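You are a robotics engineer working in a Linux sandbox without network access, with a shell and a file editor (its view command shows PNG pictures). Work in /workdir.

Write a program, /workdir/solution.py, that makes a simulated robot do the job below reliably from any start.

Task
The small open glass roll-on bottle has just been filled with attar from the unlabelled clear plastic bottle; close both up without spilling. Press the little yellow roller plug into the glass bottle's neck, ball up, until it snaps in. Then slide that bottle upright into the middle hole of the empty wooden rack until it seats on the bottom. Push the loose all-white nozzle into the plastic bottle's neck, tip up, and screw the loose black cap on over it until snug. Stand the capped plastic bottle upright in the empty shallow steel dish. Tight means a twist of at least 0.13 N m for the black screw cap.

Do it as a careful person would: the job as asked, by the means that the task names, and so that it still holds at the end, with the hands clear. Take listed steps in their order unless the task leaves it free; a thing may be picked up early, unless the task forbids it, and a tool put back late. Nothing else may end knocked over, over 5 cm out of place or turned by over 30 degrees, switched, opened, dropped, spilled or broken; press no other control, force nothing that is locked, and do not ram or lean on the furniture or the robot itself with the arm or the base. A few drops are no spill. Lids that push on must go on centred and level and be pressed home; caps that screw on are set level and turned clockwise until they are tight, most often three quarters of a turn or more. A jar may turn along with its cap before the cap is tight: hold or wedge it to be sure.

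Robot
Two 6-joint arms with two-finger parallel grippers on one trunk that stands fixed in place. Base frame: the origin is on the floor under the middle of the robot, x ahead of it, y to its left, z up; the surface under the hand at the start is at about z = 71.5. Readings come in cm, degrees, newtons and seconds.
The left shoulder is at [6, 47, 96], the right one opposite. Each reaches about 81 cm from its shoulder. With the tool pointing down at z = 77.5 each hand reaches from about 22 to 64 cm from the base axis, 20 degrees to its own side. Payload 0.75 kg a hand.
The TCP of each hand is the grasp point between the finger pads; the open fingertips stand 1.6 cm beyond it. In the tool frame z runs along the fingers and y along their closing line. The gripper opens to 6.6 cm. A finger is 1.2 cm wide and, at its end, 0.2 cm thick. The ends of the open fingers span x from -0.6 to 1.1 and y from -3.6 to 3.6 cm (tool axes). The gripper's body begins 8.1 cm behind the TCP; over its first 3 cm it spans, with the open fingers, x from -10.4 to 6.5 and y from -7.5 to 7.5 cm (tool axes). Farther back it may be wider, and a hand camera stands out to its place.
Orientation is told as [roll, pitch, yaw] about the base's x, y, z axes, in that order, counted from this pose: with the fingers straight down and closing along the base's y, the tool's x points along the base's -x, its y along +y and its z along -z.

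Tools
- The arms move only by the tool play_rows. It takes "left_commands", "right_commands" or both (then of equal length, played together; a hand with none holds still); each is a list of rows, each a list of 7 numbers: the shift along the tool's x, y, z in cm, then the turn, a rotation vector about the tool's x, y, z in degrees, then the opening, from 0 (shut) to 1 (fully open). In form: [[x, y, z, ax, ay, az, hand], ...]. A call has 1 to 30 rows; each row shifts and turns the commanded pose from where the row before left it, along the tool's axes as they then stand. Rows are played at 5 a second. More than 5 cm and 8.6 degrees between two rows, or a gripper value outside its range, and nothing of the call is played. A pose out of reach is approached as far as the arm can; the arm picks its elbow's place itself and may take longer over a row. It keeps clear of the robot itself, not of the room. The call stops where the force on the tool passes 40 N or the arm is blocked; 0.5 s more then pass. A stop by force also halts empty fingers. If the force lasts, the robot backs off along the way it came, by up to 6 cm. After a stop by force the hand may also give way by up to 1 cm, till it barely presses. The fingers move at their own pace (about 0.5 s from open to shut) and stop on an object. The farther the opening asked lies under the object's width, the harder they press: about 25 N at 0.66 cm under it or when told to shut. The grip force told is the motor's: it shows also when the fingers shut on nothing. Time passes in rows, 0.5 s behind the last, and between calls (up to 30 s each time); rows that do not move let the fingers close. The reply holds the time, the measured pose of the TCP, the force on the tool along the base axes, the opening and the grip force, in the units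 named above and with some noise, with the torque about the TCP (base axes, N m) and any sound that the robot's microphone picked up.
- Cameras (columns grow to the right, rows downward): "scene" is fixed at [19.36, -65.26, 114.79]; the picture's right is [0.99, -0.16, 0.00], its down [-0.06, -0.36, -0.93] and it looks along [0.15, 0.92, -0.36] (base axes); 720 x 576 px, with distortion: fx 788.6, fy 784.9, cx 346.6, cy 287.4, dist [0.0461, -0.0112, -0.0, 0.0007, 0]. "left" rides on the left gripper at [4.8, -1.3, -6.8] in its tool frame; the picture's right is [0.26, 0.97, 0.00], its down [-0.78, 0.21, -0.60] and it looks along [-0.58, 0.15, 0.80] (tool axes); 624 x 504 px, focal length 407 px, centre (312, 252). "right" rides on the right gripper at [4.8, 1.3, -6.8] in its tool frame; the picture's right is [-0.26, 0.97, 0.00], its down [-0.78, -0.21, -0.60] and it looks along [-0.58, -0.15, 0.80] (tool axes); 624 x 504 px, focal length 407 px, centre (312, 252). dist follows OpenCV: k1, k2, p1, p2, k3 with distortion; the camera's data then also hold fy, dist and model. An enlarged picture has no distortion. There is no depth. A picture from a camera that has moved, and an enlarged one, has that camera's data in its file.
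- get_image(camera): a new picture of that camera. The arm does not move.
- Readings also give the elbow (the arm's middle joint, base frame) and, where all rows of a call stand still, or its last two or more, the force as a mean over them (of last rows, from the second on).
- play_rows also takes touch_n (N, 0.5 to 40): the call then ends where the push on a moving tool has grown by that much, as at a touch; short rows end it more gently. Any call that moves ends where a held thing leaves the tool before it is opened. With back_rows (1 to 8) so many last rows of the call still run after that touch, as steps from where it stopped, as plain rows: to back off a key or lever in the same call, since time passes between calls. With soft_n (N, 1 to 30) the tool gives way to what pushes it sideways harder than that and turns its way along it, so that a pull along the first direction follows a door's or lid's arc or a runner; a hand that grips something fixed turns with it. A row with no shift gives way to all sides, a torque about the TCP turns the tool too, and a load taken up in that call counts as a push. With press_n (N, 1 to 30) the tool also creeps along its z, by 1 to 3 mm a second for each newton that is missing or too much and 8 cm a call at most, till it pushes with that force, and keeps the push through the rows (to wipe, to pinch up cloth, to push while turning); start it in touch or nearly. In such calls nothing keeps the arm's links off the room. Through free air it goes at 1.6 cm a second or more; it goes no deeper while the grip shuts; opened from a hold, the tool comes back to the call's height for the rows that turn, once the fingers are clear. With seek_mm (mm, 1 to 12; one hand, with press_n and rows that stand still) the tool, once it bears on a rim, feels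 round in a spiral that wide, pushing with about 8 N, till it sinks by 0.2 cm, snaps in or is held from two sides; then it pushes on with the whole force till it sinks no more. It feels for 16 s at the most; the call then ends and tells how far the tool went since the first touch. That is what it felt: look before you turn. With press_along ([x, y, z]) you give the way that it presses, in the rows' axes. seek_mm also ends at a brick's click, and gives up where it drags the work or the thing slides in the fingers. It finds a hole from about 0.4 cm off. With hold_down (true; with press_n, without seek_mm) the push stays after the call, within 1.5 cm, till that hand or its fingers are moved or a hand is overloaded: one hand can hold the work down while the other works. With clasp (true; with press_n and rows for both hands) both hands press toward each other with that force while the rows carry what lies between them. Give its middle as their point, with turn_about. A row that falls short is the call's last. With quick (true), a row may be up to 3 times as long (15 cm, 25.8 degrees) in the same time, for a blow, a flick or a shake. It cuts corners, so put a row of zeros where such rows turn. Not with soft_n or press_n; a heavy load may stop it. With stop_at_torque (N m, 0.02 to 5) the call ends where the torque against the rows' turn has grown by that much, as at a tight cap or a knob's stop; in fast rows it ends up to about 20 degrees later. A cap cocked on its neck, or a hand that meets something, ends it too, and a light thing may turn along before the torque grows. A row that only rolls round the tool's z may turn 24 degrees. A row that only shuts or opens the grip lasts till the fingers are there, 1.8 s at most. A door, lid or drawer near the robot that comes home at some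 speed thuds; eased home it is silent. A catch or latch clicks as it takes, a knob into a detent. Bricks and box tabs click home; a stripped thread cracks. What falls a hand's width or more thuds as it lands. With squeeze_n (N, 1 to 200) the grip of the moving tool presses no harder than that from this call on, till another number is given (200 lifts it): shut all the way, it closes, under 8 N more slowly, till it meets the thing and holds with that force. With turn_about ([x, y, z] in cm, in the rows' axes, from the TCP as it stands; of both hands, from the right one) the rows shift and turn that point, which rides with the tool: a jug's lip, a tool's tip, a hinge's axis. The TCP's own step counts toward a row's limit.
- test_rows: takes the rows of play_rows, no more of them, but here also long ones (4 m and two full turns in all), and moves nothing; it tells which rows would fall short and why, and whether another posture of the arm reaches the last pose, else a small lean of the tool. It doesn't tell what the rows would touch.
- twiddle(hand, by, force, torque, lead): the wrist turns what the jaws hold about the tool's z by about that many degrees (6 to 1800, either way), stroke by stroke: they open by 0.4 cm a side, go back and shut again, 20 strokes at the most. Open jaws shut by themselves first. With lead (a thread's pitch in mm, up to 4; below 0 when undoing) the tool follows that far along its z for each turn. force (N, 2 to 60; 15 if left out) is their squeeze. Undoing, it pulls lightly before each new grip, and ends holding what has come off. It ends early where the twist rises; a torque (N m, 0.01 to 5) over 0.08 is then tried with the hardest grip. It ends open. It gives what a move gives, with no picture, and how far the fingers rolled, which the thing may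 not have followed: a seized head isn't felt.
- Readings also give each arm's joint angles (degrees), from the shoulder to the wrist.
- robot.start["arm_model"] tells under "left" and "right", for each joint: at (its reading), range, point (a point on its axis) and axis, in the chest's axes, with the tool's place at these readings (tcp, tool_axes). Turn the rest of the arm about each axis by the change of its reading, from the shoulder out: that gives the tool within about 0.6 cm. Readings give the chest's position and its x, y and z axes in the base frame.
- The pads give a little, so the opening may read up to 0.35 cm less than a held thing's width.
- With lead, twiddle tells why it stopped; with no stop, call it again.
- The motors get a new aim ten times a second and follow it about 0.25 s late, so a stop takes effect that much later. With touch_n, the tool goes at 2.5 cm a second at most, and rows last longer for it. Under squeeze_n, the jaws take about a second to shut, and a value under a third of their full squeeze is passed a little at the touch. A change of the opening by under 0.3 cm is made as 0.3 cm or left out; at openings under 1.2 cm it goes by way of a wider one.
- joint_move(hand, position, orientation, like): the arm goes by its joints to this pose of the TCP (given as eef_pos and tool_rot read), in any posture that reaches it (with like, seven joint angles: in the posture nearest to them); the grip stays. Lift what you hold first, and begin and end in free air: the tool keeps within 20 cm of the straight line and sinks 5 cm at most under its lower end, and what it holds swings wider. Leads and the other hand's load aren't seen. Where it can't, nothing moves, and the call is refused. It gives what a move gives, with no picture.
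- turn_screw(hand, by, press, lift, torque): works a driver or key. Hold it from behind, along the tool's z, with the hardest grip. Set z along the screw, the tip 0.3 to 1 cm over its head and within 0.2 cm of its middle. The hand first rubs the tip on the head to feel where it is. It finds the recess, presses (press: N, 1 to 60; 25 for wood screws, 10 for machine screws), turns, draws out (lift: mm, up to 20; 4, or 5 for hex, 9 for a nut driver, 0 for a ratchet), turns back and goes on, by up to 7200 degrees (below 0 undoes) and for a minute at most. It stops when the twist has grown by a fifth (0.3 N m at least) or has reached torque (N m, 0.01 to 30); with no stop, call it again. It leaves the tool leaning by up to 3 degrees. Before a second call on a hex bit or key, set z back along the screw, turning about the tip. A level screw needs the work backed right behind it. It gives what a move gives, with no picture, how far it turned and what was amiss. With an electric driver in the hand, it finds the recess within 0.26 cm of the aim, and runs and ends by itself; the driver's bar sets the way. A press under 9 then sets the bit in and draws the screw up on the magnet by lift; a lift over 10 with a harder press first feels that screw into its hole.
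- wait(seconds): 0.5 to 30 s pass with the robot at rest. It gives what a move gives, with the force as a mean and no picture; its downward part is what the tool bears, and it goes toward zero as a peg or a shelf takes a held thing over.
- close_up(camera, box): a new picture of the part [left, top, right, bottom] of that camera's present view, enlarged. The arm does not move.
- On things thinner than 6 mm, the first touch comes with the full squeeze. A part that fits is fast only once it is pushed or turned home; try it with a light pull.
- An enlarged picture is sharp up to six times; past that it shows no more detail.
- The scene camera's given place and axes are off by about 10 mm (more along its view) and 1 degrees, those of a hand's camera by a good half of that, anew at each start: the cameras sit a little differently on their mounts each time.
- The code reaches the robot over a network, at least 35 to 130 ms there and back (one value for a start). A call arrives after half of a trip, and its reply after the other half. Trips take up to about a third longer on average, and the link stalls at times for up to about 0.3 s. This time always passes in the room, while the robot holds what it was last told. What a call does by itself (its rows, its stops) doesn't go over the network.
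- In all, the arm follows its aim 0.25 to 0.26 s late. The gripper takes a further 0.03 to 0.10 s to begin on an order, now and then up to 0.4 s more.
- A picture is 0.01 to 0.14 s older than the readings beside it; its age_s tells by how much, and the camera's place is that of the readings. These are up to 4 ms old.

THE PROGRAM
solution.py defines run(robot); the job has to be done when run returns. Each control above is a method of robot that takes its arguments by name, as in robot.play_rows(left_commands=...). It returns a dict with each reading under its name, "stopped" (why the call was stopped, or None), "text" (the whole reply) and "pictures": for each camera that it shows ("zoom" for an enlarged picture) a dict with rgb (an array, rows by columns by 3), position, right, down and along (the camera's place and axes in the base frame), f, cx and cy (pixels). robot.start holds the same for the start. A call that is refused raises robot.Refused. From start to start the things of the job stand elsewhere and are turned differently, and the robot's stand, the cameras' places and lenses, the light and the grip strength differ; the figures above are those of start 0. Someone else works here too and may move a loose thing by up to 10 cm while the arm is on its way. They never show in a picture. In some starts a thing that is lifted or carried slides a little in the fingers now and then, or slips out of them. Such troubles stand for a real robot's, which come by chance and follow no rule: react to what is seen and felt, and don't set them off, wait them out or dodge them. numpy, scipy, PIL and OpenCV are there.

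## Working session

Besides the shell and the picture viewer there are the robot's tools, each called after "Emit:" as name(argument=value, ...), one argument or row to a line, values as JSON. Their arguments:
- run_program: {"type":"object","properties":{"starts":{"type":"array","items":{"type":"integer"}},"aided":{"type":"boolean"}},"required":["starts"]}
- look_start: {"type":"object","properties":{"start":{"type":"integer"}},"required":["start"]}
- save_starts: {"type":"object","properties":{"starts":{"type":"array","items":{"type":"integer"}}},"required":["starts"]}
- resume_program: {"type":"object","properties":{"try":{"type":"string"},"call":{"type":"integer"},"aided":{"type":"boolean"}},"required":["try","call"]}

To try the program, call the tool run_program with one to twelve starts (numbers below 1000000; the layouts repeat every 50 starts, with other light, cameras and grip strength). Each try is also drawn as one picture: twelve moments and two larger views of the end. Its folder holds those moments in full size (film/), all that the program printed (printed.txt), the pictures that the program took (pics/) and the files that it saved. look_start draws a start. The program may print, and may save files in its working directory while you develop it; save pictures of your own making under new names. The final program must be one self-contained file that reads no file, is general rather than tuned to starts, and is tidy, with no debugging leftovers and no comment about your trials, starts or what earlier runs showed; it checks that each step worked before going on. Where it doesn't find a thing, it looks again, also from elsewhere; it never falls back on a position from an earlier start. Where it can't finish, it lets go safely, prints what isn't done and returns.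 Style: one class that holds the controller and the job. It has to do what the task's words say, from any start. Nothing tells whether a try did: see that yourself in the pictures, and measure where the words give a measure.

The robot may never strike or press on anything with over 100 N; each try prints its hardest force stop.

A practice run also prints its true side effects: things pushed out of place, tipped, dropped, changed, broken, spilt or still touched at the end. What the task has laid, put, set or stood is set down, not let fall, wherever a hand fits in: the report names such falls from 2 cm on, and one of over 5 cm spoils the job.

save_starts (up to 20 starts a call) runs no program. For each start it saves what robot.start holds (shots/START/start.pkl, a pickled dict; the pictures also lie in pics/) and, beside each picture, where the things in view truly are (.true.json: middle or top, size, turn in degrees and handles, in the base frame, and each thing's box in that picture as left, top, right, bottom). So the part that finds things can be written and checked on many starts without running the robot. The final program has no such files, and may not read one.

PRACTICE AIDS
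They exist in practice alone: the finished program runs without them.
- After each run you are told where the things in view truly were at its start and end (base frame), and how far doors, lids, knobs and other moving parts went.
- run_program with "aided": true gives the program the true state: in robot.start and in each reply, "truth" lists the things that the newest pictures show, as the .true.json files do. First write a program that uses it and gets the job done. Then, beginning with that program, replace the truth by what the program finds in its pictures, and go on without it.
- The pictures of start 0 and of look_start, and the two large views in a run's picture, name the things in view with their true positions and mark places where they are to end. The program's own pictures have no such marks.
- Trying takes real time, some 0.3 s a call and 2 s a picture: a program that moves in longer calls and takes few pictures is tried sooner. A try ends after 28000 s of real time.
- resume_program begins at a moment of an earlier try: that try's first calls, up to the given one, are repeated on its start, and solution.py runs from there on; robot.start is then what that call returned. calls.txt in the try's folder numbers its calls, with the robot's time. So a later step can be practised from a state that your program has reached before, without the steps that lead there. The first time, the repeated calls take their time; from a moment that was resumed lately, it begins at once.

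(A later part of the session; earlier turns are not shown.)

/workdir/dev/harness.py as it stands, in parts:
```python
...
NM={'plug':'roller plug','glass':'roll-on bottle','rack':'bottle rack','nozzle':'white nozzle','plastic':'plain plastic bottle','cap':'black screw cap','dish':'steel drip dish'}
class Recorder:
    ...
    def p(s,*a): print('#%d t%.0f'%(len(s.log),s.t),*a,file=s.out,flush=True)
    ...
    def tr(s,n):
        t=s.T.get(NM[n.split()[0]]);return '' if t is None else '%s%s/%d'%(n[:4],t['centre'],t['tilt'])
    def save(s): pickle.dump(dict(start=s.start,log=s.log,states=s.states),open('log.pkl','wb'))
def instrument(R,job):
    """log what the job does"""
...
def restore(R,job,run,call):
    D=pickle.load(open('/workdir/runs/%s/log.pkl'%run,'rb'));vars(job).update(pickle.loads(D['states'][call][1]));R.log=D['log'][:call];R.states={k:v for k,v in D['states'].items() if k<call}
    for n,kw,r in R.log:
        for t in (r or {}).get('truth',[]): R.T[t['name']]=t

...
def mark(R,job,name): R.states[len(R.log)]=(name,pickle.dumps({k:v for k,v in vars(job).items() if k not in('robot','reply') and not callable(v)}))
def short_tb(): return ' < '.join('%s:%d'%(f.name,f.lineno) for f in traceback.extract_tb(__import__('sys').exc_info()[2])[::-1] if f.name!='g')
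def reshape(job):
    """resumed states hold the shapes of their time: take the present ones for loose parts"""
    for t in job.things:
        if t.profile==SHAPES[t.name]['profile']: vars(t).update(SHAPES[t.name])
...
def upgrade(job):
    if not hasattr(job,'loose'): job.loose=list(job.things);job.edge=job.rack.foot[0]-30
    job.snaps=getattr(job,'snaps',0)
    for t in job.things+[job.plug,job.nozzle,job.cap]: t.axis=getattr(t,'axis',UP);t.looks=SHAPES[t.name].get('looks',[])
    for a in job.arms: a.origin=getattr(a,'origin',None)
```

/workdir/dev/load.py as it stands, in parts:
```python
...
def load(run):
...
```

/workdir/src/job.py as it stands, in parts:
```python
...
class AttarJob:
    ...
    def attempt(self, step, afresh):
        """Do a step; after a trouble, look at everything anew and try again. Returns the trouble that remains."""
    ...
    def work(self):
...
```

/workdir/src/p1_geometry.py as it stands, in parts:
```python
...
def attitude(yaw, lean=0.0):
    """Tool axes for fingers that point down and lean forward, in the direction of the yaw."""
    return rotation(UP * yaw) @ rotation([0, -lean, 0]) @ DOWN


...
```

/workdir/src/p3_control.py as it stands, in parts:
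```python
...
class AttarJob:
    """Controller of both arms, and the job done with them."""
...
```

```bash
cd /workdir && cat src/p5_handling.py
```

```text
    # ------------------------------------------------------------ planning

    def gaps(self, points, ignore):
        """How far points are beside and above each pillar of the things, the robot's shelf and the table's back."""
        solid = np.vstack([pillars(thing) for thing in self.things if thing.foot is not None and thing not in ignore]
                          + [[SHELF[0] - 1e3, 0, SHELF[1], 1e3], [self.edge + BACK[0] + 1e3, 0, TABLE + BACK[1], 1e3]])
        aside = np.linalg.norm(points[:, None, :2] - solid[:, :2], axis=-1) - solid[:, 3]
        return aside, points[:, None, 2] - solid[:, 2]

    def thing_room(self, thing, foot):
        aside, above = self.gaps(foot[None], [thing])
        return np.maximum(aside - thing.profile[0][0], above).min()

    def hand_room(self, point, axes, opening, ignore):
        """The room round a hand whose fingertips are at this point."""
        finger = FINGER_BALLS + [0, opening / 2, 0, 0]
        balls = np.vstack([finger, finger * [1, -1, 1, 1], BODY_BALLS])
        aside, above = np.maximum(self.gaps(point + (balls[:, :3] - TIP) @ axes.T, ignore), 0)
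        return (np.hypot(aside, above) - balls[:, 3:]).min()

    def stance(self, arm, thing, foot, ignore=(), lean=0.0, sway=0.0):
        """The tool's axes that hold a thing at a place with most room to spare, and to sway in; None if none do."""
        point, choices = foot + UP * thing.grip, []
        for turn in np.arange(-135, 136, 15) * DEG:
            axes = attitude(bearing(arm, point) + turn, lean)
            if np.linalg.norm(point + axes @ (WRIST - TIP) - arm.shoulder) < REACH:
                room = min(self.hand_room(point, rotation(UP * angle) @ axes, opening_for(thing), [thing, *ignore])
                           for angle in {-sway, 0.0, sway})
                choices += [(0.3 * abs(turn) - min(room, 2.0), axes)] * int(room > 0.3)
        for _, axes in sorted(choices, key=lambda choice: choice[0]):
            if at_ease(arm, posture(arm, point, axes, TIP), 11 * DEG):
                return axes
        return None

    def route(self, thing, start, goal, ignore=()):
        """The arm, and its axes at both ends, that can take a thing from place to place with the least lean."""
        for lean in np.array([0, 10, 15, 20, 25, 30, 35]) * DEG:
            for arm in sorted(self.arms, key=lambda arm: apart(arm.shoulder, goal)):
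                last = self.stance(arm, thing, goal, ignore, lean)
                first = None if last is None else self.stance(arm, thing, start, ignore, lean)
                if first is not None and line(arm, posture(arm, start + UP * thing.grip, first, TIP),
                                              goal + UP * thing.grip, last, TIP, 5, 9 * DEG) is not None:
                    return arm, first, last
        return None

    def takes(self, arm, bottle, foot, part):
        """The tool's axes that put a part on a bottle which stands at this place; None if none do."""
        return self.stance(arm, part, foot + UP * part.seat, [bottle], sway=TWIST.max())

    def can_steady(self, bottle, foot):
        """Whether the left hand can hold a bottle at this place from the side, with the right one over it."""
        body, back, axes = side_grip(foot)
        return apart(self.right.shoulder, foot) < REACH - 0.6 and apart(self.left.shoulder, foot) < REACH + 5 and all(
            self.hand_room(body + back * way, axes, FULL_OPENING, [bottle, self.nozzle, self.cap]) > 0.3
            for way in (-1, 3, 7))

    def free_places(self, thing):
        """Places with room round them and well within reach, the best first."""
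        places = [over(place, 0) for place in PLAN[::5, ::5].reshape(-1, 2)
                  if max(SHELF[0] + 9, self.edge + 3.5) < place[0] < self.edge + 22 and abs(place[1]) < 25]
        rooms = [self.thing_room(thing, place) for place in places]
        costs = [apart(place, thing.foot) - 3 * min(room, 4) - 2 * min(place[0] - SHELF[0], 11)
                 for place, room in zip(places, rooms)]
        return [places[i] for i in np.argsort(costs) if rooms[i] > 1.5]

    def fits(self, arm, part, foot, axes):
        """Whether the hand can hold a part at a place with these axes."""
        point = foot + UP * part.grip
        return (np.linalg.norm(point + axes @ (WRIST - TIP) - arm.shoulder) < REACH
                and self.hand_room(point, axes, opening_for(part), [part]) > 0.3
                and at_ease(arm, posture(arm, point, axes, TIP), 11 * DEG))

    def turning_places(self, arm, part):
        """Places, each with a yaw, where the hand can lean from one side to the other with a part."""
        for place in self.free_places(part):
            for yaw in bearing(arm, place) + np.array([90, -90]) * DEG:
                if all(self.fits(arm, part, place, attitude(yaw, lean)) for lean in LEANS):
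                    yield place, yaw

    def turning(self, part):
        """How to take a fallen part across its axis and lean the hand over so that the part's top comes up: the arm,
        its axes, the place and yaw at which to do it, and the last lean. None if there is no way."""
        sites = {arm.name: list(itertools.islice(self.turning_places(arm, part), 30)) for arm in self.arms}
        headings = [heading(part.axis)] if part.axis[2] > -0.95 else np.arange(0, 360, 15) * DEG
        for loss in np.array([0, 12, 40, 60, 80]) * DEG:
            grips = ((0, LEANS[0] + loss, LEANS[1]), (np.pi, LEANS[1] - loss, LEANS[0]))
            for arm, along, (flip, lean, last) in itertools.product(self.arms, headings, grips):
                first = attitude(along + flip, lean)
                if self.fits(arm, part, part.foot, first):
                    joints = posture(arm, over(part.foot, 2), first, TIP)
                    for place, yaw in sites[arm.name]:
                        if line(arm, joints, over(place, 2), attitude(yaw, lean), TIP, 5, 9 * DEG) is not None:
                            return arm, first, place, yaw, last if loss < 20 * DEG else lean
        return None

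    # ------------------------------------------------------------ handling

    def approach(self, arm, point, axes, tip):
        """Come down the last bit to a pose, beginning squarely over it."""
        self.move(arm, point + UP * 0.9, axes, tip, pace=1.5)
        self.settle(arm, point + UP * 0.8, axes, tip, 0.1, 0.3, tries=4)
        self.move(arm, point + UP * 0.15, axes, tip, pace=0.5)
        self.settle(arm, point, axes, tip, 0.09, 0.08, relax=True)
        if np.linalg.norm(self.pose(arm, tip)[0] - point) > 0.4:
            raise Trouble(f"the {arm.name} hand doesn't get into position")

    def pick(self, arm, thing, axes, tip=TIP):
        """Look at a thing from above and from near by, and grip it where it stands."""
        ray = axes @ (TIP - arm.eye) - UP * 1.2
        on_wood = thing.foot[0] - ray[0] / ray[2] * top_of(thing) > self.edge + 0.5  # else the floor lies behind it
        if upright(thing) and not on_wood:
            self.inspect(arm, thing)
        watch, height = upright(thing) and on_wood, max(CRUISE, top_of(thing) + 5)
        self.park(self.other(arm))
        self.travel(arm, over(thing.foot - axes[:, 2] * (height - top_of(thing)) * watch, height), axes, tip)
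        self.grip(arm, opening_for(thing))
        if watch:
            self.measure(arm, thing, 1.2)
        self.move(arm, over(thing.foot, top_of(thing) + 1.2), axes, tip, pace=2)
        if watch:
            self.measure(arm, thing, 0.3)
        self.approach(arm, thing.foot + UP * thing.grip, axes, tip)
        if watch and abs(lean_of(axes)) < 5 * DEG:
            self.spot(arm, thing, 0.2)
            self.settle(arm, thing.foot + UP * thing.grip, axes, tip, 0.13, 0.12, relax=True)
        arm.origin = thing.foot, axes
        self.take(arm, thing)

    def take(self, arm, thing):
        """Shut the jaws on a thing, and note where it lies in them."""
        if thing is self.nozzle and upright(thing):  # The fingertips rest on its flange, or it would swing.
            self.grip(arm, 1.3)
            self.play(arm, [self.aim(arm, thing.foot + UP * thing.rim, TIP, 0.2)] * 3)
        self.grip(arm, 0.0)
        self.rest()
        tcp, axes = self.pose(arm, np.zeros(3))
        arm.load, arm.hold = thing, axes.T @ (thing.foot - tcp)
        arm.hold[1] = 0.0
        if not self.holds(arm):
            self.release(arm)
            raise Trouble(f"the {thing.name} wasn't gripped properly")

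    def let_go(self, arm):
        """Stop pressing and open the jaws."""
        self.play(arm, [arm.joints + arm.lag] * 2)
        self.grip(arm, opening_for(arm.load))
        arm.load = None

    def release(self, arm):
        thing, (foot, axes) = arm.load, self.pose(arm, arm.hold)
        self.let_go(arm)
        self.move(arm, foot + UP * (height_of(thing) - thing.grip + 1.5), axes, arm.hold, pace=1)

    def holds(self, arm):
        return arm.load is not None and abs(self.width(arm) - arm.load.width) < 0.3

    def check_hold(self, arm):
        if arm.load is not None and not self.holds(arm):
            raise Trouble(f"the {arm.load.name} slipped from the fingers")

    def headroom(self, arm, foot, axes):
        """The least height at which the load and the hand are clear of everything at a place."""
        thing = arm.load
        for height in np.arange(LOW, CRUISE - 1.5, 0.5):
            if self.thing_room(thing, over(foot, height)) > 1 and self.hand_room(
                    over(foot, height) + axes @ (TIP - arm.hold), axes, thing.width, [thing]) > 0.8:
                return height
        return CRUISE - 1.5

    def haul(self, arm, goal, axes, above=LOW):
        """Take the load to a height over a goal: low as far as the way is free, then no higher than it needs."""
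        path = line(arm, arm.joints, over(goal, arm.load.foot[2] - TABLE), axes, arm.hold, 1.0)
        poses = [tool_pose(arm, joints, arm.hold) for joints in ([] if path is None else path)]
        needs = np.array([self.headroom(arm, *pose) for pose in poses] or [CRUISE - 1.5])
        free = np.argmax(needs > LOW) - 2
        if free > 2:
            self.travel(arm, over(poses[free][0], LOW), poses[free][1], arm.hold, LOW)
        self.travel(arm, over(goal, above), axes, arm.hold, max(above, *needs))
        self.check_hold(arm)

    def lower(self, arm, foot, axes):
        """Lower the load step by step till it stands. Returns how far above the place it has come to rest."""
        if arm.load.foot[2] > foot[2] + LOW + 0.6:
            self.move(arm, foot + UP * LOW, axes, arm.hold, pace=0.8)
        stalls, left = 0, arm.load.foot[2] - foot[2]
        while stalls < 2 and left > 0.1 and self.holds(arm):
            self.play(arm, [self.aim(arm, foot + UP * left, arm.hold, min(left + 0.2, 0.45))] * 2)
            stalls = stalls + 1 if arm.load.foot[2] - foot[2] > left - 0.12 else 0
            left = arm.load.foot[2] - foot[2]
        return left

    def set_down(self, arm, foot, axes, leeway=np.inf):
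        thing = arm.load
        if self.lower(arm, foot, axes) > leeway:
            raise Trouble(f"the {thing.name} doesn't come down")
        self.release(arm)
        thing.foot[2] = foot[2]

    def bring(self, thing, suits):
        """Unless its own place suits, stand a thing at one that does, and that still would a little aside."""
        if suits(thing.foot):
            return
        for goal in self.free_places(thing):
            if all(suits(goal + [x, y, 0]) for x, y in ((0, 0), (0.5, 0.5), (0.5, -0.5), (-0.7, 0))):
                route = self.route(thing, thing.foot, goal)
                if route is not None:
                    arm, first, last = route
                    self.pick(arm, thing, first)
                    self.haul(arm, goal, last)
                    self.set_down(arm, goal, last)
                    return
        raise Trouble(f"the {thing.name} can't be brought to a place that suits")

    def stand_up(self, part):
        """Stand a part that has fallen over upright again, by a quarter turn at a time."""
        for _ in range(7):
            if upright(part):
                return
            way = self.turning(part)
            if way is None:
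                self.make_room(part)
                continue
            arm, first, place, yaw, lean = way
            axes, last = attitude(yaw, lean_of(first)), attitude(yaw, lean)
            self.pick(arm, part, first)
            self.haul(arm, place, axes, LOW + 0.5)
            middle = arm.hold + axes.T @ lying(part, part.axis)[1]
            tilt = np.arccos(part.axis[2]) - abs(lean - lean_of(first))
            self.move(arm, self.pose(arm, middle)[0], last, middle)
            arm.hold = middle - last.T @ lying(part, np.array([np.sin(tilt), 0, np.cos(tilt)]))[1]
            arm.origin = place, last
            self.rest()
            self.set_down(arm, place, last)
            self.grip(arm, FULL_OPENING)
            self.tell_pose([self.overlook(arm, place, yaw / DEG - turn * np.sign(yaw - bearing(arm, place)), 0, 23)
                            for turn in (0, 90, 180)], part)
        raise Trouble(f"the {part.name} can't be stood up")

    def make_room(self, part):
        """Move the bottles away from a part that the hand can't get at."""
        for bottle in (self.glass, self.plastic):
            if bottle in self.loose:
                self.bring(bottle, lambda foot: apart(foot, part.foot) > 9)

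    def fetch(self, thing, stand):
        """Take a bottle to just over the rack or the dish. Returns the arm and its axes."""
        goal = stand.foot + UP * stand.floor
        self.bring(thing, lambda foot: self.route(thing, foot, goal, [stand]) is not None)
        route = self.route(thing, thing.foot, goal, [stand])
        if route is None:
            raise Trouble(f"the {stand.name} is out of reach")
        arm, first, last = route
        self.inspect(arm, stand)
        self.pick(arm, thing, first)
        self.haul(arm, stand.foot, last, height_of(stand) + LOW)
        return arm, last

    def enter(self, arm, bottle, axes, depth):
        """Bring the load beside a bottle's mouth, look at that from near by, and get the load into it by this depth."""
        part, level = arm.load, height_of(bottle)
        for _ in range(5):
            self.haul(arm, bottle.foot - (1.0 + part.profile[0][0]) * axes[:, 0], axes, level + LOW)
            self.measure(arm, bottle, 0.9)
            self.move(arm, over(bottle.foot, level + 0.9), axes, arm.hold, pace=1)
            if not self.twist_in(arm, over(bottle.foot, bottle.rim), depth, TWIST):
                self.regrip(arm, bottle, 0.0, [bottle.rim - 0.75, bottle.rim])
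            if part.foot[2] < TABLE + bottle.rim - depth:
                return
        raise Trouble(f"the {part.name} doesn't go into place on the {bottle.name}")

    def twist_in(self, arm, mouth, depth, turns):
        """Rest the load on a mouth and twist it to and fro, a little to one side or another while it doesn't sink.
        Returns whether it has sunk in by this depth and is still held."""
        for height in (0.6, 0.3):
            self.play(arm, [self.aim(arm, mouth + UP * height, arm.hold, 0)] * 2)
        lowest = mouth[2] + 0.05
        for count in range(9):
            if not self.holds(arm) or lowest < mouth[2] - depth:
                break
            aside = 0.15 * CIRCLE[6 * count % len(CIRCLE)] * (count > 0 and lowest > mouth[2] - 0.25)
            place = np.r_[mouth[:2], lowest] + aside
            self.play(arm, [self.aim(arm, place, arm.hold, 0.4, turn=turn) for turn in turns])
            lowest = min(lowest, arm.load.foot[2])
        return self.holds(arm) and lowest < mouth[2] - depth

    def press_in(self, arm, part, bottle):
        """Take a push-fit part, set it into a bottle's neck and press harder and harder till it snaps in."""
        first, axes = self.stance(arm, part, part.foot), self.takes(arm, bottle, bottle.foot, part)
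        if first is None or axes is None:
            raise Trouble(f"there is no room for the hand at the {part.name} or the {bottle.name}")
        self.pick(arm, part, first)
        snaps = self.snaps
        self.enter(arm, bottle, axes, 0.35)
        for _ in range(4):
            for force in (4, 8, 11, 14, 17, 20):
                cocked = force > 8 and arm.load.foot[2] > TABLE + part.seat + 0.45
                if self.snaps > snaps or cocked or not self.holds(arm):
                    break
                command = self.aim(arm, np.r_[bottle.foot[:2], arm.load.foot[2]], arm.hold, 0.2, force)
                self.play(arm, [(arm.command + command) / 2, command, command])
            if self.snaps > snaps:
                self.join(bottle, part)
                self.release(arm)
                return
            self.regrip(arm, bottle, 0.0, [part.seat + 0.1])
        self.release(arm)
        raise Trouble(f"the {part.name} didn't snap in")

    def join(self, bottle, part):
        crown(bottle, part)
        self.things.remove(part)
        self.loose.remove(part)

    def regrip(self, arm, bottle, angle, levels=()):
        """Let go of a part on its bottle, so that it rights itself, and take it again with the wrist turned.
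        Given levels at which it may stand, look for it in between."""
        thing = arm.load
        self.let_go(arm)
        if levels:
            outward = wrap(bearing(arm, thing.foot) - yaw_of(self.pose(arm)[1])) if thing is self.cap else 0.0
            self.roll(arm, outward)  # The cap shows best with the table behind it.
            self.measure(arm, thing, 0.8, levels)
            bottle.foot, angle = over(thing.foot, 0), angle - outward
        self.roll(arm, angle)
        self.settle(arm, thing.foot + UP * thing.grip, attitude(yaw_of(self.pose(arm)[1])), spindle(arm), 0.08, 0.2)
        self.take(arm, thing)

    def steady(self, bottle):
        """Hold a bottle's body from the side with the left hand."""
        arm, (body, back, axes) = self.left, side_grip(bottle.foot)
        self.grip(arm, FULL_OPENING)
        if not self.anchor(arm, posture(arm, over([30, 22], 22), axes, PADS)):
            raise Trouble("the left hand can't turn sideways")
        self.move(arm, body + 9 * back + 4 * UP, axes, PADS, pace=2)
        self.move(arm, body + 6 * back + 0.3 * UP, axes, PADS, pace=1)
        self.move(arm, body, axes, PADS, pace=1)
        self.settle(arm, body, axes, PADS, 0.15, 0.2)
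        self.grip(arm, 0.0, squeeze=20)
        self.rest(1)
        if abs(self.width(arm) - 2 * bottle.profile[0][0]) > 0.7:
            raise Trouble(f"the {bottle.name} wasn't gripped properly")

    def stand_off(self):
        """Open the left hand, draw it back from the bottle and turn it upright again."""
        arm, (point, axes) = self.left, self.pose(self.left, PADS)
        self.grip(arm, FULL_OPENING)
        self.move(arm, point + 7 * side_grip(point)[1] + 0.5 * UP, axes, PADS, pace=1)
        self.move(arm, over([30, 22], 22), axes, PADS, pace=2)
        self.anchor(arm, posture(arm, over([28, 42], 24), attitude(0), TIP))
```

```bash
cd /workdir && cat src/p6_job.py; cat dev/harness.py dev/x_a.py dev/x_c.py; cat sum.sh show.sh build.sh
```

```text
    # ------------------------------------------------------------ the job

    def ready(self, part):
        """The arm that is nearest to a small part, once the part stands where that arm can take it upright."""
        self.stand_up(part)
        arm = min(self.arms, key=lambda arm: apart(arm.shoulder, part.foot))
        if self.stance(arm, part, part.foot) is None:
            self.make_room(part)
        self.bring(part, lambda foot: self.stance(arm, part, foot) is not None)
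        return arm

    def plug_glass(self):
        arm = self.ready(self.plug)
        self.bring(self.glass, lambda foot: self.takes(arm, self.glass, foot, self.plug) is not None)
        self.press_in(arm, self.plug, self.glass)

    def rack_glass(self):
        rack, glass, arm = self.rack, self.glass, self.left
        if apart(glass.foot, rack.foot) > 0.8:
            arm, axes = self.fetch(glass, rack)
            if not self.twist_in(arm, holes(rack)[2], 1.0, TWIST / 3):
                raise Trouble("the glass bottle doesn't go into the rack")
            self.set_down(arm, rack.foot + UP * rack.floor, axes)
        glass.foot[2] = TABLE + rack.floor
        self.inspect(arm, glass)
        self.inspect(arm, rack)
        if apart(glass.foot, rack.foot) > 0.8:
            raise Trouble("the glass bottle isn't seated in the rack")
        self.loose = [thing for thing in self.loose if thing not in (glass, rack)]

    def fit_nozzle(self):
        arm, bottle = self.ready(self.nozzle), self.plastic
        self.bring(bottle, lambda foot: self.can_steady(bottle, foot)
                   and self.takes(arm, bottle, foot, self.nozzle) is not None)
        self.press_in(arm, self.nozzle, bottle)

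    def screw_cap(self):
        """Set the cap on and run it down with one hand, pressing so that the table holds the bottle."""
        cap, bottle = self.cap, self.plastic
        if cap not in self.loose:
            return
        arm = self.ready(cap)
        self.bring(bottle, lambda foot: self.can_steady(bottle, foot) and apart(arm.shoulder, foot) < REACH)
        self.pick(arm, cap, self.stance(arm, cap, cap.foot), spindle(arm))
        self.enter(arm, bottle, attitude(bearing(arm, bottle.foot) + 135 * DEG), 0.6)
        self.join(bottle, cap)
        for stroke, force in enumerate((3, 5)):
            if stroke:
                self.regrip(arm, bottle, 280 * DEG, [cap.seat + 0.15])
            for _ in range(4):
                place = np.r_[bottle.foot[:2], arm.load.foot[2]]
                self.roll(arm, -70 * DEG, self.aim(arm, place, arm.hold, 0.25, force))
        self.release(arm)
        bottle.foot = over(cap.foot, 0)

    def tighten_cap(self):
        """Hold the bottle with the left hand while the right one turns the cap tight."""
        arm, bottle = self.right, self.plastic
        self.bring(bottle, lambda foot: self.can_steady(bottle, foot))
        self.pick(arm, bottle, attitude(135 * DEG), spindle(arm))
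        self.steady(bottle)
        twists = [0.0]
        while np.mean(twists[-2:]) < TIGHT:
            if len(twists) > 160:
                raise Trouble("the cap doesn't get tight")
            if len(twists) % 13 == 0:
                self.regrip(arm, bottle, 135 * DEG - yaw_of(self.pose(arm)[1]))
            self.roll(arm, -3 * DEG)
            twists.append(self.twist(arm))
        self.play(arm, [arm.joints + arm.lag] * 2)
        self.stand_off()
        self.release(arm)
        bottle.foot[2] = TABLE

    def dish_plastic(self):
        dish, bottle, arm = self.dish, self.plastic, self.right
        if apart(bottle.foot, dish.foot) > 1.5:
            arm, axes = self.fetch(bottle, dish)
            self.set_down(arm, dish.foot + UP * dish.floor, axes, 0.9)
        bottle.foot[2] = TABLE + dish.floor
        self.inspect(arm, bottle)
        self.inspect(arm, dish)
        if apart(bottle.foot, dish.foot) > 1.5:
            raise Trouble("the plastic bottle doesn't stand in the dish")

    def clear_hands(self):
        """Put back what a hand still carries, and bring both hands upright and up from the table."""
        if lean_of(self.pose(self.left)[1]) > 60 * DEG:
            self.stand_off()
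        for arm in self.arms:
            if arm.load in self.loose and self.width(arm) > 0.2:
                self.haul(arm, *arm.origin)
                self.set_down(arm, *arm.origin)
            elif arm.load is not None:
                self.release(arm)
            self.rise(arm, CRUISE)

    def attempt(self, step, afresh):
        """Do a step; after a trouble, look at everything anew and try again. Returns the trouble that remains."""
        trouble = None
        for _ in range(5):
            try:
                if afresh or trouble:
                    self.clear_hands()
                    self.survey()
                step()
                return None
            except (Trouble, self.robot.Refused) as error:
                trouble = error
                print(f"Trouble: {trouble}.")
        return trouble

    def work(self):
        steps = [(self.plug_glass, "pressing the roller plug in"), (self.rack_glass, "racking the glass bottle"),
                 (self.fit_nozzle, "pressing the nozzle in"), (self.screw_cap, "screwing the cap on"),
                 (self.tighten_cap, "tightening the cap"), (self.dish_plastic, "standing the bottle in the dish")]
        for number, (step, _) in enumerate(steps):
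            if self.attempt(step, afresh=number == 0):
                print("Not done:", ", ".join(text for _, text in steps[number:]) + ".")
                break
        for action in (self.clear_hands, lambda: self.park(self.right), lambda: self.park(self.left)):
            try:
                action()
            except (Trouble, self.robot.Refused) as error:
                print(f"The hands may not be clear: {error}.")


def run(robot):
    AttarJob(robot).work()

# ======== development harness (not part of the final file)
import pickle, traceback, time as _time
from PIL import Image
np.set_printoptions(precision=2, suppress=True, linewidth=200)
NM={'plug':'roller plug','glass':'roll-on bottle','rack':'bottle rack','nozzle':'white nozzle','plastic':'plain plastic bottle','cap':'black screw cap','dish':'steel drip dish'}
class Recorder:
    def __init__(s, robot):
        s._r=robot; s.Refused=robot.Refused; s.start=robot.start; s.log=[]; s.T={t['name']:t for t in robot.start.get('truth',[])}; s.out=open('o.txt','w'); s.t=0; s.states={}
    def __getattr__(s, name):
        def call(**kw):
            try: r=getattr(s._r,name)(**kw)
            except s.Refused as e:
                s.log.append((name,kw,None)); s.p('REFUSED',name,e); raise
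            for t in r.get('truth',[]): s.T[t['name']]=t
            s.t=r.get('time',s.t)
            s.log.append((name,kw,{**r,'pictures':{c:{k:v for k,v in p.items() if k!='rgb'} for c,p in r['pictures'].items()}}))
            L=[l for l in r['text'].split('\n') if l and not l.startswith(('stops so','left_','right_','time','chest','truth','left joints','right joints'))]
            if 'time' in r and (L or r['stopped']): s.p('   TEXT',r['stopped'],' / '.join(L)[:160] if not r['stopped'] else '')
            return r
        return call
    def p(s,*a): print('#%d t%.0f'%(len(s.log),s.t),*a,file=s.out,flush=True)
    def c(s,n): return np.array(s.T[NM[n.split()[0]]]['centre'])
    def tr(s,n):
        t=s.T.get(NM[n.split()[0]]);return '' if t is None else '%s%s/%d'%(n[:4],t['centre'],t['tilt'])
    def save(s): pickle.dump(dict(start=s.start,log=s.log,states=s.states),open('log.pkl','wb'))
def instrument(R,job):
    """log what the job does"""
    G=globals();fit0=G['fit_rings'];cal0=G['calibrate'];S={'in':0}
    def cal(arms,views,things):
        m=cal0(arms,views,things);R.p('calibrate %.2f'%m,[sum(len(v.sightings) for v in views if v.arm is a) for a in arms],*[a.errors[24:] for a in arms],'max sigma',[round(float(np.abs(a.errors/ERRORS).max()),1) for a in arms]);return m
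    G['calibrate']=cal;m0=job.spot
    def spot(arm,thing,reach,levels=(),fitter=fit0):
        def fit(view,thing,foot,reach):
            G['fit_rings']=fit0
            f,q,sh=fitter(view,thing,foot,reach)
            R.p('   measure'+('' if fitter is fit0 else '3d'),thing.name,f,'moved',(f-foot) if fitter is fit0 else job.pose(arm)[1].T@(f-foot),'fit %.2f share %.2f'%(q,sh),R.tr(thing.name));im=(view.rgb*(.7+.3*view.clear[...,None])).astype(np.uint8)
            for pts,_ in ring_outline(view,thing.rings,f):
                for u in pixels(view,pts): cv2.circle(im,tuple((np.clip(u,-999,999)*16).astype(int)),30,(255,0,0),-1,cv2.LINE_AA,4)
            cv2.putText(im,'%d %s %.2f'%(len(R.log),thing.name[:7],q),(5,30),0,1,(0,255,0),2);Image.fromarray(im).save('v%03d.jpg'%len(R.log))
            return f,q,sh
        G['fit_rings']=fit
        try: return m0(arm,thing,reach,levels)
        finally: G['fit_rings']=fit0
    job.spot=spot
    def show(a):
        if isinstance(a,SimpleNamespace): return a.name
        if isinstance(a,np.ndarray) and a.shape==(3,3): return 'yaw%.0f/lean%.0f'%(yaw_of(a)/DEG,np.arccos(-a[2,2])/DEG)
        if isinstance(a,(list,tuple)): return '['+' '.join(show(x) for x in a)+']'
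        return '%.2f'%a if isinstance(a,float) else str(a)
    def state(arm):
        tip=TIP if arm.load is None else arm.hold;p,A=job.pose(arm,tip)
        return '%s %s w%.2f F%s'%(p,'' if arm.load is None else 'hold%s %s'%(arm.hold,R.tr(arm.load.name)),job.width(arm),job.reply[arm.name+'_wrist_force'])+' Mz%.2f'%job.twist(arm)
    def wrapm(name,before,after):
        f=getattr(job,name,None)
        if f is None: return
        def g(*a,**k):
            if before:
                R.p(name,*[show(x) for x in a])
                if not a: R.states[len(R.log)]=(name,pickle.dumps({k:v for k,v in vars(job).items() if k not in('robot','reply') and not callable(v)}))
            S['in']+=name.startswith(('measure','check_hold'))
            try: r=f(*a,**k)
            except Trouble as e:
                if not a: R.p('TROUBLE',name,e,short_tb())
                raise
            finally: S['in']-=name.startswith(('measure','check_hold'))
            if after and (name!='play' or S.get('play')): R.p('  /'+name,'' if r is None else show(r),state(a[0]))
            return r
        setattr(job,name,g)
    for n in BEFORE+AFTER: wrapm(n,n in BEFORE,n in AFTER)
    play0=job.play
    def play(arm,commands,**k):
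        import sys;r=play0(arm,commands,**k)
        if sys._getframe(1).f_code.co_name not in('move','nudge','grip'): R.p('    play',sys._getframe(1).f_code.co_name,state(arm))
        return r
    job.play=play
    read0=job.read;W={}
    def read(reply):
        read0(reply)
        for n in NM:
            t=R.T.get(NM[n])
            if t is None: continue
            c=np.array(t['centre']);held=[a for a in job.arms if a.load is not None and a.load.name.split()[0]==n]
            if held:
                a=held[0];tcp,A=job.pose(a,np.zeros(3));h=A.T@(c-tcp);dz=t['foot_top_z'][0]-a.load.foot[2]
                if n in W and W[n][0] and abs(dz-W[n][2])>.19 and job.holds(a): R.p('!!SLID',n,'%.2f'%(dz-W[n][2]),state(a))
                W[n]=(1,c,dz,t['tilt'])
            else:
                if n in W and not W[n][0] and (np.linalg.norm(c-W[n][1])>1.5 or abs(t['tilt']-W[n][3])>15) and all(a.load is None or a.load.name[:2]+n[:2] not in('glpl','plno','plca') for a in job.arms): R.p('!!MOVED',n,W[n][1],R.tr(n),*[job.pose(a)[0] for a in job.arms])
                W[n]=(0,c,0,t['tilt'])
    job.read=read
    pr0=job.place_rack
    def pr(views,*a):
        f=job.rack.foot.copy();pr0(views,*a);R.p('   rack',job.rack.foot-f,[len(v.sightings) for v in views],R.tr('rack'))
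    job.place_rack=pr
    tp0=job.tell_pose
    def tp(views,part):
        tp0(views,part);R.p('pose',part.name,part.foot,'tilt %.0f head %.0f'%(np.arccos(part.axis[2])/DEG,heading(part.axis)/DEG),R.tr(part.name))
    job.tell_pose=tp
    st0=job.take_stock
    def stock(views,things):
        r=st0(views,things);R.p('stock',*['%s %s'%(t.name[:4],None if t.foot is None else (t.foot[:2]-R.c(t.name)[:2] if R.tr(t.name) else t.foot[:2])) for t in things]);return r
    job.take_stock=stock
BEFORE=['survey','plug_glass','rack_glass','fit_nozzle','screw_cap','tighten_cap','dish_plastic','pick','enter','haul','set_down','steady','regrip','clear_hands','stand_up','make_room']
AFTER=['settle','take','pick_','release','haul_',]
def restore(R,job,run,call):
    D=pickle.load(open('/workdir/runs/%s/log.pkl'%run,'rb'));vars(job).update(pickle.loads(D['states'][call][1]));R.log=D['log'][:call];R.states={k:v for k,v in D['states'].items() if k<call}
    for n,kw,r in R.log:
        for t in (r or {}).get('truth',[]): R.T[t['name']]=t

def resumed(robot,run,step):
    R=Recorder(robot);job=AttarJob.__new__(AttarJob);job.robot=R;job.reply=robot.start
    D=pickle.load(open('/workdir/runs/%s/log.pkl'%run,'rb'));call=[k for k,(n,b) in sorted(D['states'].items()) if n==step][0];R.start=D['start'];restore(R,job,run,call);instrument(R,job);return R,job
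def mark(R,job,name): R.states[len(R.log)]=(name,pickle.dumps({k:v for k,v in vars(job).items() if k not in('robot','reply') and not callable(v)}))
def short_tb(): return ' < '.join('%s:%d'%(f.name,f.lineno) for f in traceback.extract_tb(__import__('sys').exc_info()[2])[::-1] if f.name!='g')
def reshape(job):
    """resumed states hold the shapes of their time: take the present ones for loose parts"""
    for t in job.things:
        if t.profile==SHAPES[t.name]['profile']: vars(t).update(SHAPES[t.name])
def go(robot,run,step,steps):
    R,job=resumed(robot,run,step);reshape(job);upgrade(job)
    try:
        for s in steps: getattr(job,s)() if isinstance(s,str) else s(R,job)
        mark(R,job,'end')
    except Exception as e: R.p('FAIL',repr(e),short_tb());print(e)
    finally: R.save()
def upgrade(job):
    if not hasattr(job,'loose'): job.loose=list(job.things);job.edge=job.rack.foot[0]-30
    job.snaps=getattr(job,'snaps',0)
    for t in job.things+[job.plug,job.nozzle,job.cap]: t.axis=getattr(t,'axis',UP);t.looks=SHAPES[t.name].get('looks',[])
    for a in job.arms: a.origin=getattr(a,'origin',None)
def run(robot):
    R=Recorder(robot);job=AttarJob(R);instrument(R,job)
    try: job.work();mark(R,job,'end');R.p('END',*[R.tr(n) for n in NM])
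    except Exception as e: R.p('FAIL',repr(e),short_tb());print(repr(e))
    finally: R.save()
def drops(part,n,spot):
  def f(R,job):
    P=getattr(job,part);out=open('e.txt','a');rng=np.random.default_rng(1);off=P.foot[:2]-R.c(part)[:2];arm=job.right;job.park(job.left);S=[]
    for k in range(n):
      c=R.c(part);P.foot=over(c[:2]+off,0)
      if abs(c[2]-72.4)>.8: print('gone',c,file=out);break
      A=job.stance(arm,P,P.foot)
      if A is None: print('nostance',c,file=out);break
      job.travel(arm,over(P.foot,CRUISE),A);job.grip(arm,4.2);job.move(arm,over(P.foot,3),A);job.move(arm,over(P.foot,.6),A,pace=1);job.settle(arm,over(P.foot,.45),A,TIP,.15,.15,tries=4)
      job.grip(arm,0,10);job.rest();w=job.width(arm)
      B=attitude(bearing(arm,over(spot,0))+90*DEG,[40,-38,45,-35][k%4]*DEG)
      job.move(arm,over(P.foot,4),A,pace=1);job.move(arm,over(spot,4),B,pace=1.5);job.move(arm,over(spot,[1.8,2.2,3][k%3]+.6*(part=='cap')),B,pace=1);job.grip(arm,4.2);job.rest(2)
      c=R.c(part);print(part,k,'w',w,R.tr(part),file=out,flush=True);V=[]
      for yaw in(-90,0,100):
        v=job.overlook(arm,c[:2]+off,bearing(arm,c)/DEG+yaw,0,23);z=job.snapshot(arm,np.r_[c[:2]+off,c[2]],7);V.append((v,z))
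      S.append((V,R.T[NM[part]],off))
    pickle.dump(S,open(part+'.pkl','wb'))
  return f
def run(robot): go(robot,RUN,'plug_glass',[drops('cap',7,(38,-16)),lambda R,j:j.bring(j.nozzle,lambda f:f[1]<-4 and f[0]<34 and apart(f,j.cap.foot)>8),drops('nozzle',6,(32,-8)),lambda R,j:j.bring(j.plug,lambda f:f[1]<-2),drops('plug',6,(39,-5))])
RUN='039_start200'
#!/bin/bash
# one-screen summary of a batch: ./sum.sh 038
for d in /workdir/runs/$1_*; do echo "== $(basename $d) $(tail -1 $d/o.txt | cut -d' ' -f1-2) twists:$(grep -c 'play twist_in' $d/o.txt) regrips:$(grep -c ' regrip ' $d/o.txt)"; grep -E 'TROUBLE|!!|FAIL|REFUSED|TEXT [^N]' $d/o.txt | sed 's/hold\[[^]]*\]//; s/  */ /g' | cut -c1-150 | head -${2:-8}; done
#!/bin/bash
sed 's/hold\[[^]]*\]//; s/share 1.00//; s/  */ /g' /workdir/runs/$1/o.txt | cut -c1-170
#!/bin/bash
# ./build.sh [experiment]  -> src/job.py (final), solution.py (final or final+harness)
cd /workdir; cat src/p[0-9]_*.py > src/job.py
if [ -n "$1" ]; then cat src/job.py dev/harness.py dev/$1.py > solution.py; else cp src/job.py solution.py; fi
python3 -m py_compile solution.py
```

```bash
cd /workdir && ./show.sh 041_start208 | grep -nE 'TROUBLE|!!|survey|clear_hands|plug_glass|stock' | head -20; ./show.sh 041_start216 | grep -nE 'TROUBLE|!!|survey|clear_hands|plug_glass|stock' | head -20; ls runs/041_start208 | head -30; tail -3 runs/041_start208/calls.txt | cut -c1-200
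```

```text
1:#0 t0 clear_hands
2:#0 t0 survey
4:#78 t96 stock dish [-0.65 0.09] plug [-0.47 0.11] nozz [-0.46 0.15] cap [-0.66 0.14]
7:#78 t96 stock dish [-0.33 -0.16] plug [-0.28 -0.12] nozz [-0.28 -0.12] cap [-0.36 -0.12] plas [-0.23 -0.05] glas [-0.33 -0.09]
8:#78 t96 plug_glass
26:#119 t142 TROUBLE plug_glass the left hand was stopped on its way move:648 < enter:1044 < press_in:1073 < plug_glass:1139
27:#119 t142 clear_hands
30:#123 t145 survey
32:#201 t244 stock dish [-0.73 -0.04] plug [-0.31 -0.16] nozz [-0.45 0.1 ] cap [-0.61 0.13]
35:#201 t244 stock dish [-0.53 -0.2 ] plug [-0.2 -0.2] nozz [-0.36 -0.15] cap [-0.5 -0.14] plas [-0.47 -0.05] glas [-0.38 -0.09]
36:#201 t244 plug_glass
39:#206 t258 TROUBLE plug_glass the plug isn't where it was measure:824 < pick:934 < bring:1017 < within_reach:1133 < plug_glass:1137
40:#206 t258 clear_hands
41:#206 t258 survey
43:#284 t359 stock dish [-0.63 -0.03] plug [-0.3 -0.15] nozz [-0.43 0.09] cap [-0.6 0.1]
46:#284 t359 stock dish [-0.49 -0.21] plug [-0.24 -0.24] nozz [-0.39 -0.14] cap [-0.51 -0.16] plas [-0.46 -0.08] glas [-0.38 -0.11]
47:#284 t359 plug_glass
50:#289 t372 TROUBLE plug_glass the plug isn't where it was measure:824 < pick:934 < bring:1017 < within_reach:1133 < plug_glass:1137
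51:#289 t372 clear_hands
52:#289 t372 survey
1:#0 t0 clear_hands
2:#0 t0 survey
4:#78 t100 stock dish [0.68 0.04] plug [ 0.71 -0.23] nozz [ 0.65 -0.3 ] cap [ 0.94 -0.23]
7:#78 t100 stock dish [ 0.47 -0.04] plug [ 0.25 -0.07] nozz [ 0.2 -0.11] cap [ 0.38 -0.11] plas [ 0.21 -0.2 ] glas [ 0.3 -0.21]
8:#78 t100 plug_glass
37:#147 t188 !!SLID plug -0.26 [29.94 -3.92 80.62] plug[29.7, -3.8, 81.2]/0 w0.87 F[-10.9, 25.7, -0.6] Mz0.04
52:#185 t224 TROUBLE plug_glass the plug wasn't gripped properly take:957 < regrip:1103 < press_in:1085 < plug_glass:1139
53:#185 t224 clear_hands
54:#186 t225 survey
56:#264 t328 stock dish [ 0.63 -0.02] plug [ 0.44 -0.15] nozz [ 0.27 -0.17] cap [ 0.51 -0.18]
59:#264 t328 stock dish [0.46 0.1 ] plug [0.35 0.02] nozz [ 0.2 -0.02] cap [ 0.38 -0.09] plas [ 0.29 -0. ] glas [ 0.29 -0.02]
60:#264 t328 plug_glass
96:#344 t416 !!MOVED glass [28.8 -1.9 74.8] glas[19.7, 3.2, 72.4]/90 [28.94 -1.89 78.52] [28.11 42.19 96.27]
115:#376 t447 TROUBLE plug_glass the plug wasn't gripped properly take:957 < regrip:1103 < press_in:1085 < plug_glass:1139
116:#376 t447 clear_hands
117:#377 t449 survey
119:#453 t546 stock dish [0.58 0.04] plug [ 0.59 -0.47] nozz [ 0.32 -0.11] cap [ 0.53 -0.08]
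122:#453 t546 stock dish [0.38 0.1 ] plug [ 0.35 -0.3 ] nozz [0.11 0. ] cap [ 0.33 -0.09] plas [ 0.27 -0.14] glas None
123:#453 t546 TROUBLE survey the glass bottle isn't to be seen survey:777
124:#453 t546 clear_hands
calls.txt
film
film.png
log.pkl
o.txt
pics
printed.txt
solution.py
v083.jpg
v086.jpg
v108.jpg
v118.jpg
v206.jpg
v289.jpg
v372.jpg
v455.jpg
455 603.1 s close_up
456 609.4 s play_rows
457 610.1 s joint_move
```

```bash
cd /workdir && cat >> dev/harness.py <<'EOF'
def work_from(robot,run,call,first=0,last=6):
    """resume at a stored state and go on as work() would, from this step"""
    R=Recorder(robot);job=AttarJob.__new__(AttarJob);job.robot=R;job.reply=robot.start
    R.start=pickle.load(open('/workdir/runs/%s/log.pkl'%run,'rb'))['start'];restore(R,job,run,call);instrument(R,job);reshape(job);upgrade(job)
    if all(a.origin is None for a in job.arms): job.left.origin=(job.plug.foot,attitude(0))
    try:
        for n,s in list(enumerate(['plug_glass','rack_glass','fit_nozzle','screw_cap','tighten_cap','dish_plastic']))[first:last]:
            if job.attempt(getattr(job,s),afresh=n==first): break
        mark(R,job,'end');R.p('END',*[R.tr(n) for n in NM])
    except Exception as e: R.p('FAIL',repr(e),short_tb());print(repr(e))
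    finally: R.save()
EOF
echo "def run(robot): work_from(robot,'041_start208',123,0,1)" > dev/x_d.py; ./build.sh x_d; python3 - <<'EOF'
import pickle
for r in ('041_start208','041_start216'):
    D=pickle.load(open('/workdir/runs/%s/log.pkl'%r,'rb'));print([(k,v[0]) for k,v in sorted(D['states'].items())][:8])
EOF
```

```text
[(0, 'survey'), (78, 'plug_glass'), (119, 'clear_hands'), (123, 'survey'), (201, 'plug_glass'), (206, 'survey'), (284, 'plug_glass'), (289, 'survey')]
[(0, 'survey'), (78, 'plug_glass'), (185, 'clear_hands'), (186, 'survey'), (264, 'plug_glass'), (376, 'clear_hands'), (377, 'survey'), (453, 'survey')]
```

Emit:
resume_program(
  try="041_start208",
  call=123,
  aided=true,
)

```text
start 208: the program ran to its end; ended at 901 s after 572 calls; force stops 5, the hardest at 48 N; side effects: none; picture: runs/045_start208/film.png
truly, at the start (base frame, cm): roller plug middle [48.0, 11.0, 72.3], turned -90.0 degrees; roll-on bottle middle [35.5, 8.8, 74.8], turned -27.0 degrees; third rack hole top [58.0, 11.0, 72.3], turned -90.0 degrees; plain plastic bottle middle [31.8, -7.1, 76.1], turned -168.0 degrees; steel drip dish middle [54.5, -6.0, 72.4], turned -90.0 degrees; white nozzle middle [43.0, 15.0, 72.6], turned -90.0 degrees; black screw cap middle [43.0, -11.0, 72.8], turned -90.0 degrees; bottle rack middle [58.0, 11.0, 73.0], turned -90.0 degrees; felt pen middle [61.4, 26.1, 71.9], turned 8.0 degrees
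truly, at the end (base frame, cm): roller plug middle [36.7, 7.2, 72.1], turned -32.0 degrees; roll-on bottle middle [35.2, 16.9, 74.8], turned -15.0 degrees; third rack hole top [58.0, 11.0, 72.3], turned -90.0 degrees; plain plastic bottle middle [31.8, -7.1, 76.1], turned -168.0 degrees; steel drip dish middle [54.5, -6.0, 72.4], turned -90.0 degrees; white nozzle middle [43.0, 15.0, 72.6], turned -90.0 degrees; black screw cap middle [43.0, -11.0, 72.8], turned -90.0 degrees; bottle rack middle [58.0, 11.0, 73.0], turned -90.0 degrees; felt pen middle [61.4, 26.1, 71.9], turned 8.0 degrees; tester card middle [41.0, -50.0, 71.5], turned -90.0 degrees; tester card middle [63.0, -14.0, 71.5], turned -95.0 degrees; syringe plunger middle [68.4, 25.4, 72.4], slid to -0.0 (shut 0.0, open 5.8); syringe middle [68.5, 27.2, 72.4], turned -96.0 degrees; kitchen scale tare button middle [59.9, -61.0, 73.4], slid to -0.0 (shut 0.0, open 0.2); small glass beaker middle [64.0, -28.0, 74.4], turned -90.0 degrees; sponge middle [66.0, -39.5, 72.8]
truly, parts that move: atomiser button slides from 0 (shut) to 6 (open) mm: -0 at the start, -0 to -0 on the way, -0 at the end; syringe plunger slides from 0 (shut) to 58 (open) mm: -0 at the start, -0 to -0 on the way, -0 at the end; kitchen scale tare button slides from 0 (shut) to 2 (open) mm: -0 at the start, -0 to -0 on the way, -0 at the end
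Trouble: the left hand doesn't get into position.
Trouble: the left hand doesn't get into position.
Trouble: the left hand doesn't get into position.
Trouble: the left hand doesn't get into position.
Trouble: the left hand doesn't get into position.
```

```bash
cd /workdir && ./show.sh 045_start208 | head -70
```

```text
#123 t0 clear_hands
#123 t0 survey
#201 t244 rack [ 0.1 -0.17 0. ] [5, 5, 1, 0, 5, 0, 5, 3, 0, 5, 5, 5, 3, 5, 3, 1, 5, 0] rack[58.0, 11.0, 73.0]/0
#201 t244 stock dish [-0.41 -0.17] plug [-0.13 -0.31] nozz [-0.27 -0.12] cap [-0.38 -0.12] plas [-0.21 -0.03] glas [-0.35 -0.09]
#201 t244 pose plug [36.93 7.4 71.5 ] tilt 145 head 0 plug[37.2, 7.5, 72.2]/143
#201 t244 pose nozzle [42.73 14.88 71.5 ] tilt 0 head 0 nozz[43.0, 15.0, 72.6]/0
#201 t244 pose cap [ 42.55 -11.12 71.5 ] tilt 0 head 0 cap[43.0, -11.0, 72.8]/0
#201 t244 plug_glass
#201 t244 stand_up plug
#201 t244 make_room plug
#201 t244 pick left glass bottle yaw-53/lean0
#206 t261 measure glass bottle [35.15 8.67 71.5 ] moved [ 0. -0.04 0. ] fit 0.64 glas[35.5, 8.8, 74.8]/0
#209 t264 measure glass bottle [35.14 8.72 71.5 ] moved [-0.01 0.04 0. ] fit 0.71 glas[35.5, 8.8, 74.8]/0
#210 t265 /settle [35.15 8.71 76.41] w3.70 F[1.7, -2.4, 4.7] Mz-0.02
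#219 t272 play settle [35.16 8.61 75.55] w3.70 F[5.8, -7.6, -1.8] Mz0.01
#221 t273 play settle [35.07 8.74 75.57] w3.70 F[-1.0, 1.8, -2.2] Mz0.04
#221 t273 /settle [35.07 8.74 75.57] w3.70 F[-1.0, 1.8, -2.2] Mz0.04
#223 t274 measure glass bottle [35.12 8.74 71.5 ] moved [-0.01 0.02 0. ] fit 0.74 glas[35.5, 8.8, 74.8]/0
#224 t275 play settle [35.06 8.73 75.58] w3.70 F[-0.9, 1.7, -0.8] Mz0.07
#224 t275 /settle [35.06 8.73 75.58] w3.70 F[-0.9, 1.7, -0.8] Mz0.07
#226 t277 /take [35.06 8.69 71.5 ] glas[35.5, 8.8, 74.8]/1 w1.72 F[6.5, -8.9, 1.1] Mz0.02
#226 t277 haul left [35. 17. 71.5] yaw-46/lean0
#229 t281 set_down left [35. 17. 71.5] yaw-46/lean0
#230 t282 play lower [34.81 17.16 72.49] glas[35.2, 17.2, 75.8]/1 w1.69 F[-4.4, 6.5, 3.2] Mz0.02
#231 t283 play lower [34.77 17.2 72.06] glas[35.2, 17.3, 75.4]/1 w1.69 F[-1.6, 2.3, 5.7] Mz0.00
#232 t284 play lower [34.76 17.24 71.58] glas[35.2, 17.3, 74.9]/1 w1.69 F[-3.5, 3.5, 5.2] Mz0.00
#233 t285 play let_go [34.78 17.31 71.58] glas[35.2, 17.3, 74.9]/1 w1.69 F[0.6, 0.5, -0.3] Mz0.02
#235 t288 /release [34.73 17.23 79.64] w3.70 F[-0.2, 0.4, -9.9] Mz0.04
#235 t288 pick left plug yaw-0/lean0
#241 t298 /settle [36.98 7.42 72.9 ] w3.10 F[0.4, 0.3, 5.3] Mz-0.07
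#244 t300 play settle [36.97 7.45 71.98] w3.10 F[3.8, -5.1, -0.7] Mz-0.06
#244 t300 /settle [36.97 7.45 71.98] w3.10 F[3.8, -5.1, -0.7] Mz-0.06
#246 t302 /take [36.93 7.45 71.5 ] plug[37.2, 7.6, 72.2]/142 w1.04 F[9.2, -10.7, -0.1] Mz-0.04
#246 t302 haul left [37. 8. 71.5] yaw39/lean0 1.70
#250 t307 set_down left [37. 8. 71.5] yaw39/lean0
#251 t308 play lower [36.95 8.01 72.94] plug[37.2, 8.1, 73.7]/142 w1.04 F[-0.8, 2.1, 5.6] Mz-0.06
#252 t309 play lower [36.96 7.99 72.72] plug[37.2, 8.1, 73.4]/142 w1.04 F[-0.7, 1.3, 5.3] Mz-0.02
#253 t310 play lower [36.94 8.02 72.5 ] plug[37.2, 8.1, 73.2]/142 w1.04 F[-1.7, 3.3, 5.0] Mz-0.04
#254 t311 play lower [36.89 8.06 72.23] plug[37.2, 8.1, 72.9]/142 w1.04 F[-3.0, 3.5, 6.1] Mz-0.03
#255 t312 play lower [36.89 8.08 71.92] plug[37.1, 8.2, 72.7]/142 w1.04 F[-1.2, 2.0, 4.6] Mz0.01
#256 t313 play lower [36.91 8.08 71.66] plug[37.1, 8.2, 72.4]/142 w1.04 F[-2.3, 2.6, 5.4] Mz0.02
#257 t314 play lower [36.89 8.09 71.56] plug[37.1, 8.2, 72.3]/142 w1.04 F[-3.2, 4.5, 5.8] Mz-0.04
#258 t315 play let_go [36.89 8.09 71.56] plug[37.1, 8.2, 72.3]/142 w1.04 F[0.4, -1.5, -2.3] Mz-0.05
#260 t317 /release [36.89 8. 74.6 ] w3.04 F[8.5, -11.4, -8.8] Mz0.08
#274 t333 pose plug [36.4 7.11 71.5 ] tilt 115 head 50 plug[36.7, 7.2, 72.1]/80
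#274 t333 pick left plug yaw50/lean40
#279 t347 /settle [36.37 7.11 72.94] w3.00 F[-11.4, 8.7, 6.3] Mz-0.05
#291 t356 TEXT stopped in row 1 (left hand): the force on the tool passed its limit at 40 N (the readings are from after the stop); the commanded pose is now the measured
#295 t360 play settle [36.79 6.91 72.53] w3.00 F[-7.1, 5.5, 1.0] Mz0.10
#295 t360 /settle [36.79 6.91 72.53] w3.00 F[-7.1, 5.5, 1.0] Mz0.10
#295 t360 TROUBLE plug_glass the left hand doesn't get into position approach:1031 < pick:1048 < stand_up:1151 < ready:1281 < plug_glass:1289
#295 t360 clear_hands
#296 t362 survey
#374 t460 rack [ 0.09 -0.17 0. ] [5, 5, 1, 0, 5, 0, 5, 3, 0, 5, 5, 5, 3, 5, 3, 1, 5, 0] rack[58.0, 11.0, 73.0]/0
#374 t460 stock dish [-0.39 -0.21] plug [-0.11 0.08] nozz [-0.28 -0.11] cap [-0.38 -0.12] plas [-0.24 0.29] glas [-0.25 -0.53]
#374 t460 pose plug [36.45 7.14 71.5 ] tilt 80 head 50 plug[36.7, 7.2, 72.1]/80
#374 t460 pose nozzle [42.72 14.89 71.5 ] tilt 0 head 0 nozz[43.0, 15.0, 72.6]/0
#374 t460 pose cap [ 42.62 -11.12 71.5 ] tilt 0 head 0 cap[43.0, -11.0, 72.8]/0
#374 t460 plug_glass
#374 t460 stand_up plug
#374 t460 pick left plug yaw50/lean40
#379 t482 /settle [36.44 7.17 72.86] w3.00 F[-10.5, 9.9, 6.9] Mz-0.01
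#393 t493 TEXT stopped in row 1 (left hand): the force on the tool passed its limit at 48 N (the readings are from after the stop); the commanded pose is now the measured
#395 t495 play settle [36.85 6.89 72.64] w3.00 F[-3.1, 2.6, -1.1] Mz0.20
#395 t495 /settle [36.85 6.89 72.64] w3.00 F[-3.1, 2.6, -1.1] Mz0.20
#395 t495 TROUBLE plug_glass the left hand doesn't get into position approach:1031 < pick:1048 < stand_up:1151 < ready:1281 < plug_glass:1289
#395 t495 clear_hands
#396 t497 survey
#474 t595 rack [0.1 0.03 0. ] [5, 5, 1, 0, 5, 0, 5, 3, 0, 5, 5, 5, 3, 5, 3, 2, 5, 0] rack[58.0, 11.0, 73.0]/0
#474 t595 stock dish [-0.39 -0.16] plug [-0.06 -0.2 ] nozz [-0.28 -0.11] cap [-0.38 -0.11] plas [-0.21 0.05] glas [-0.36 -0.55]
```

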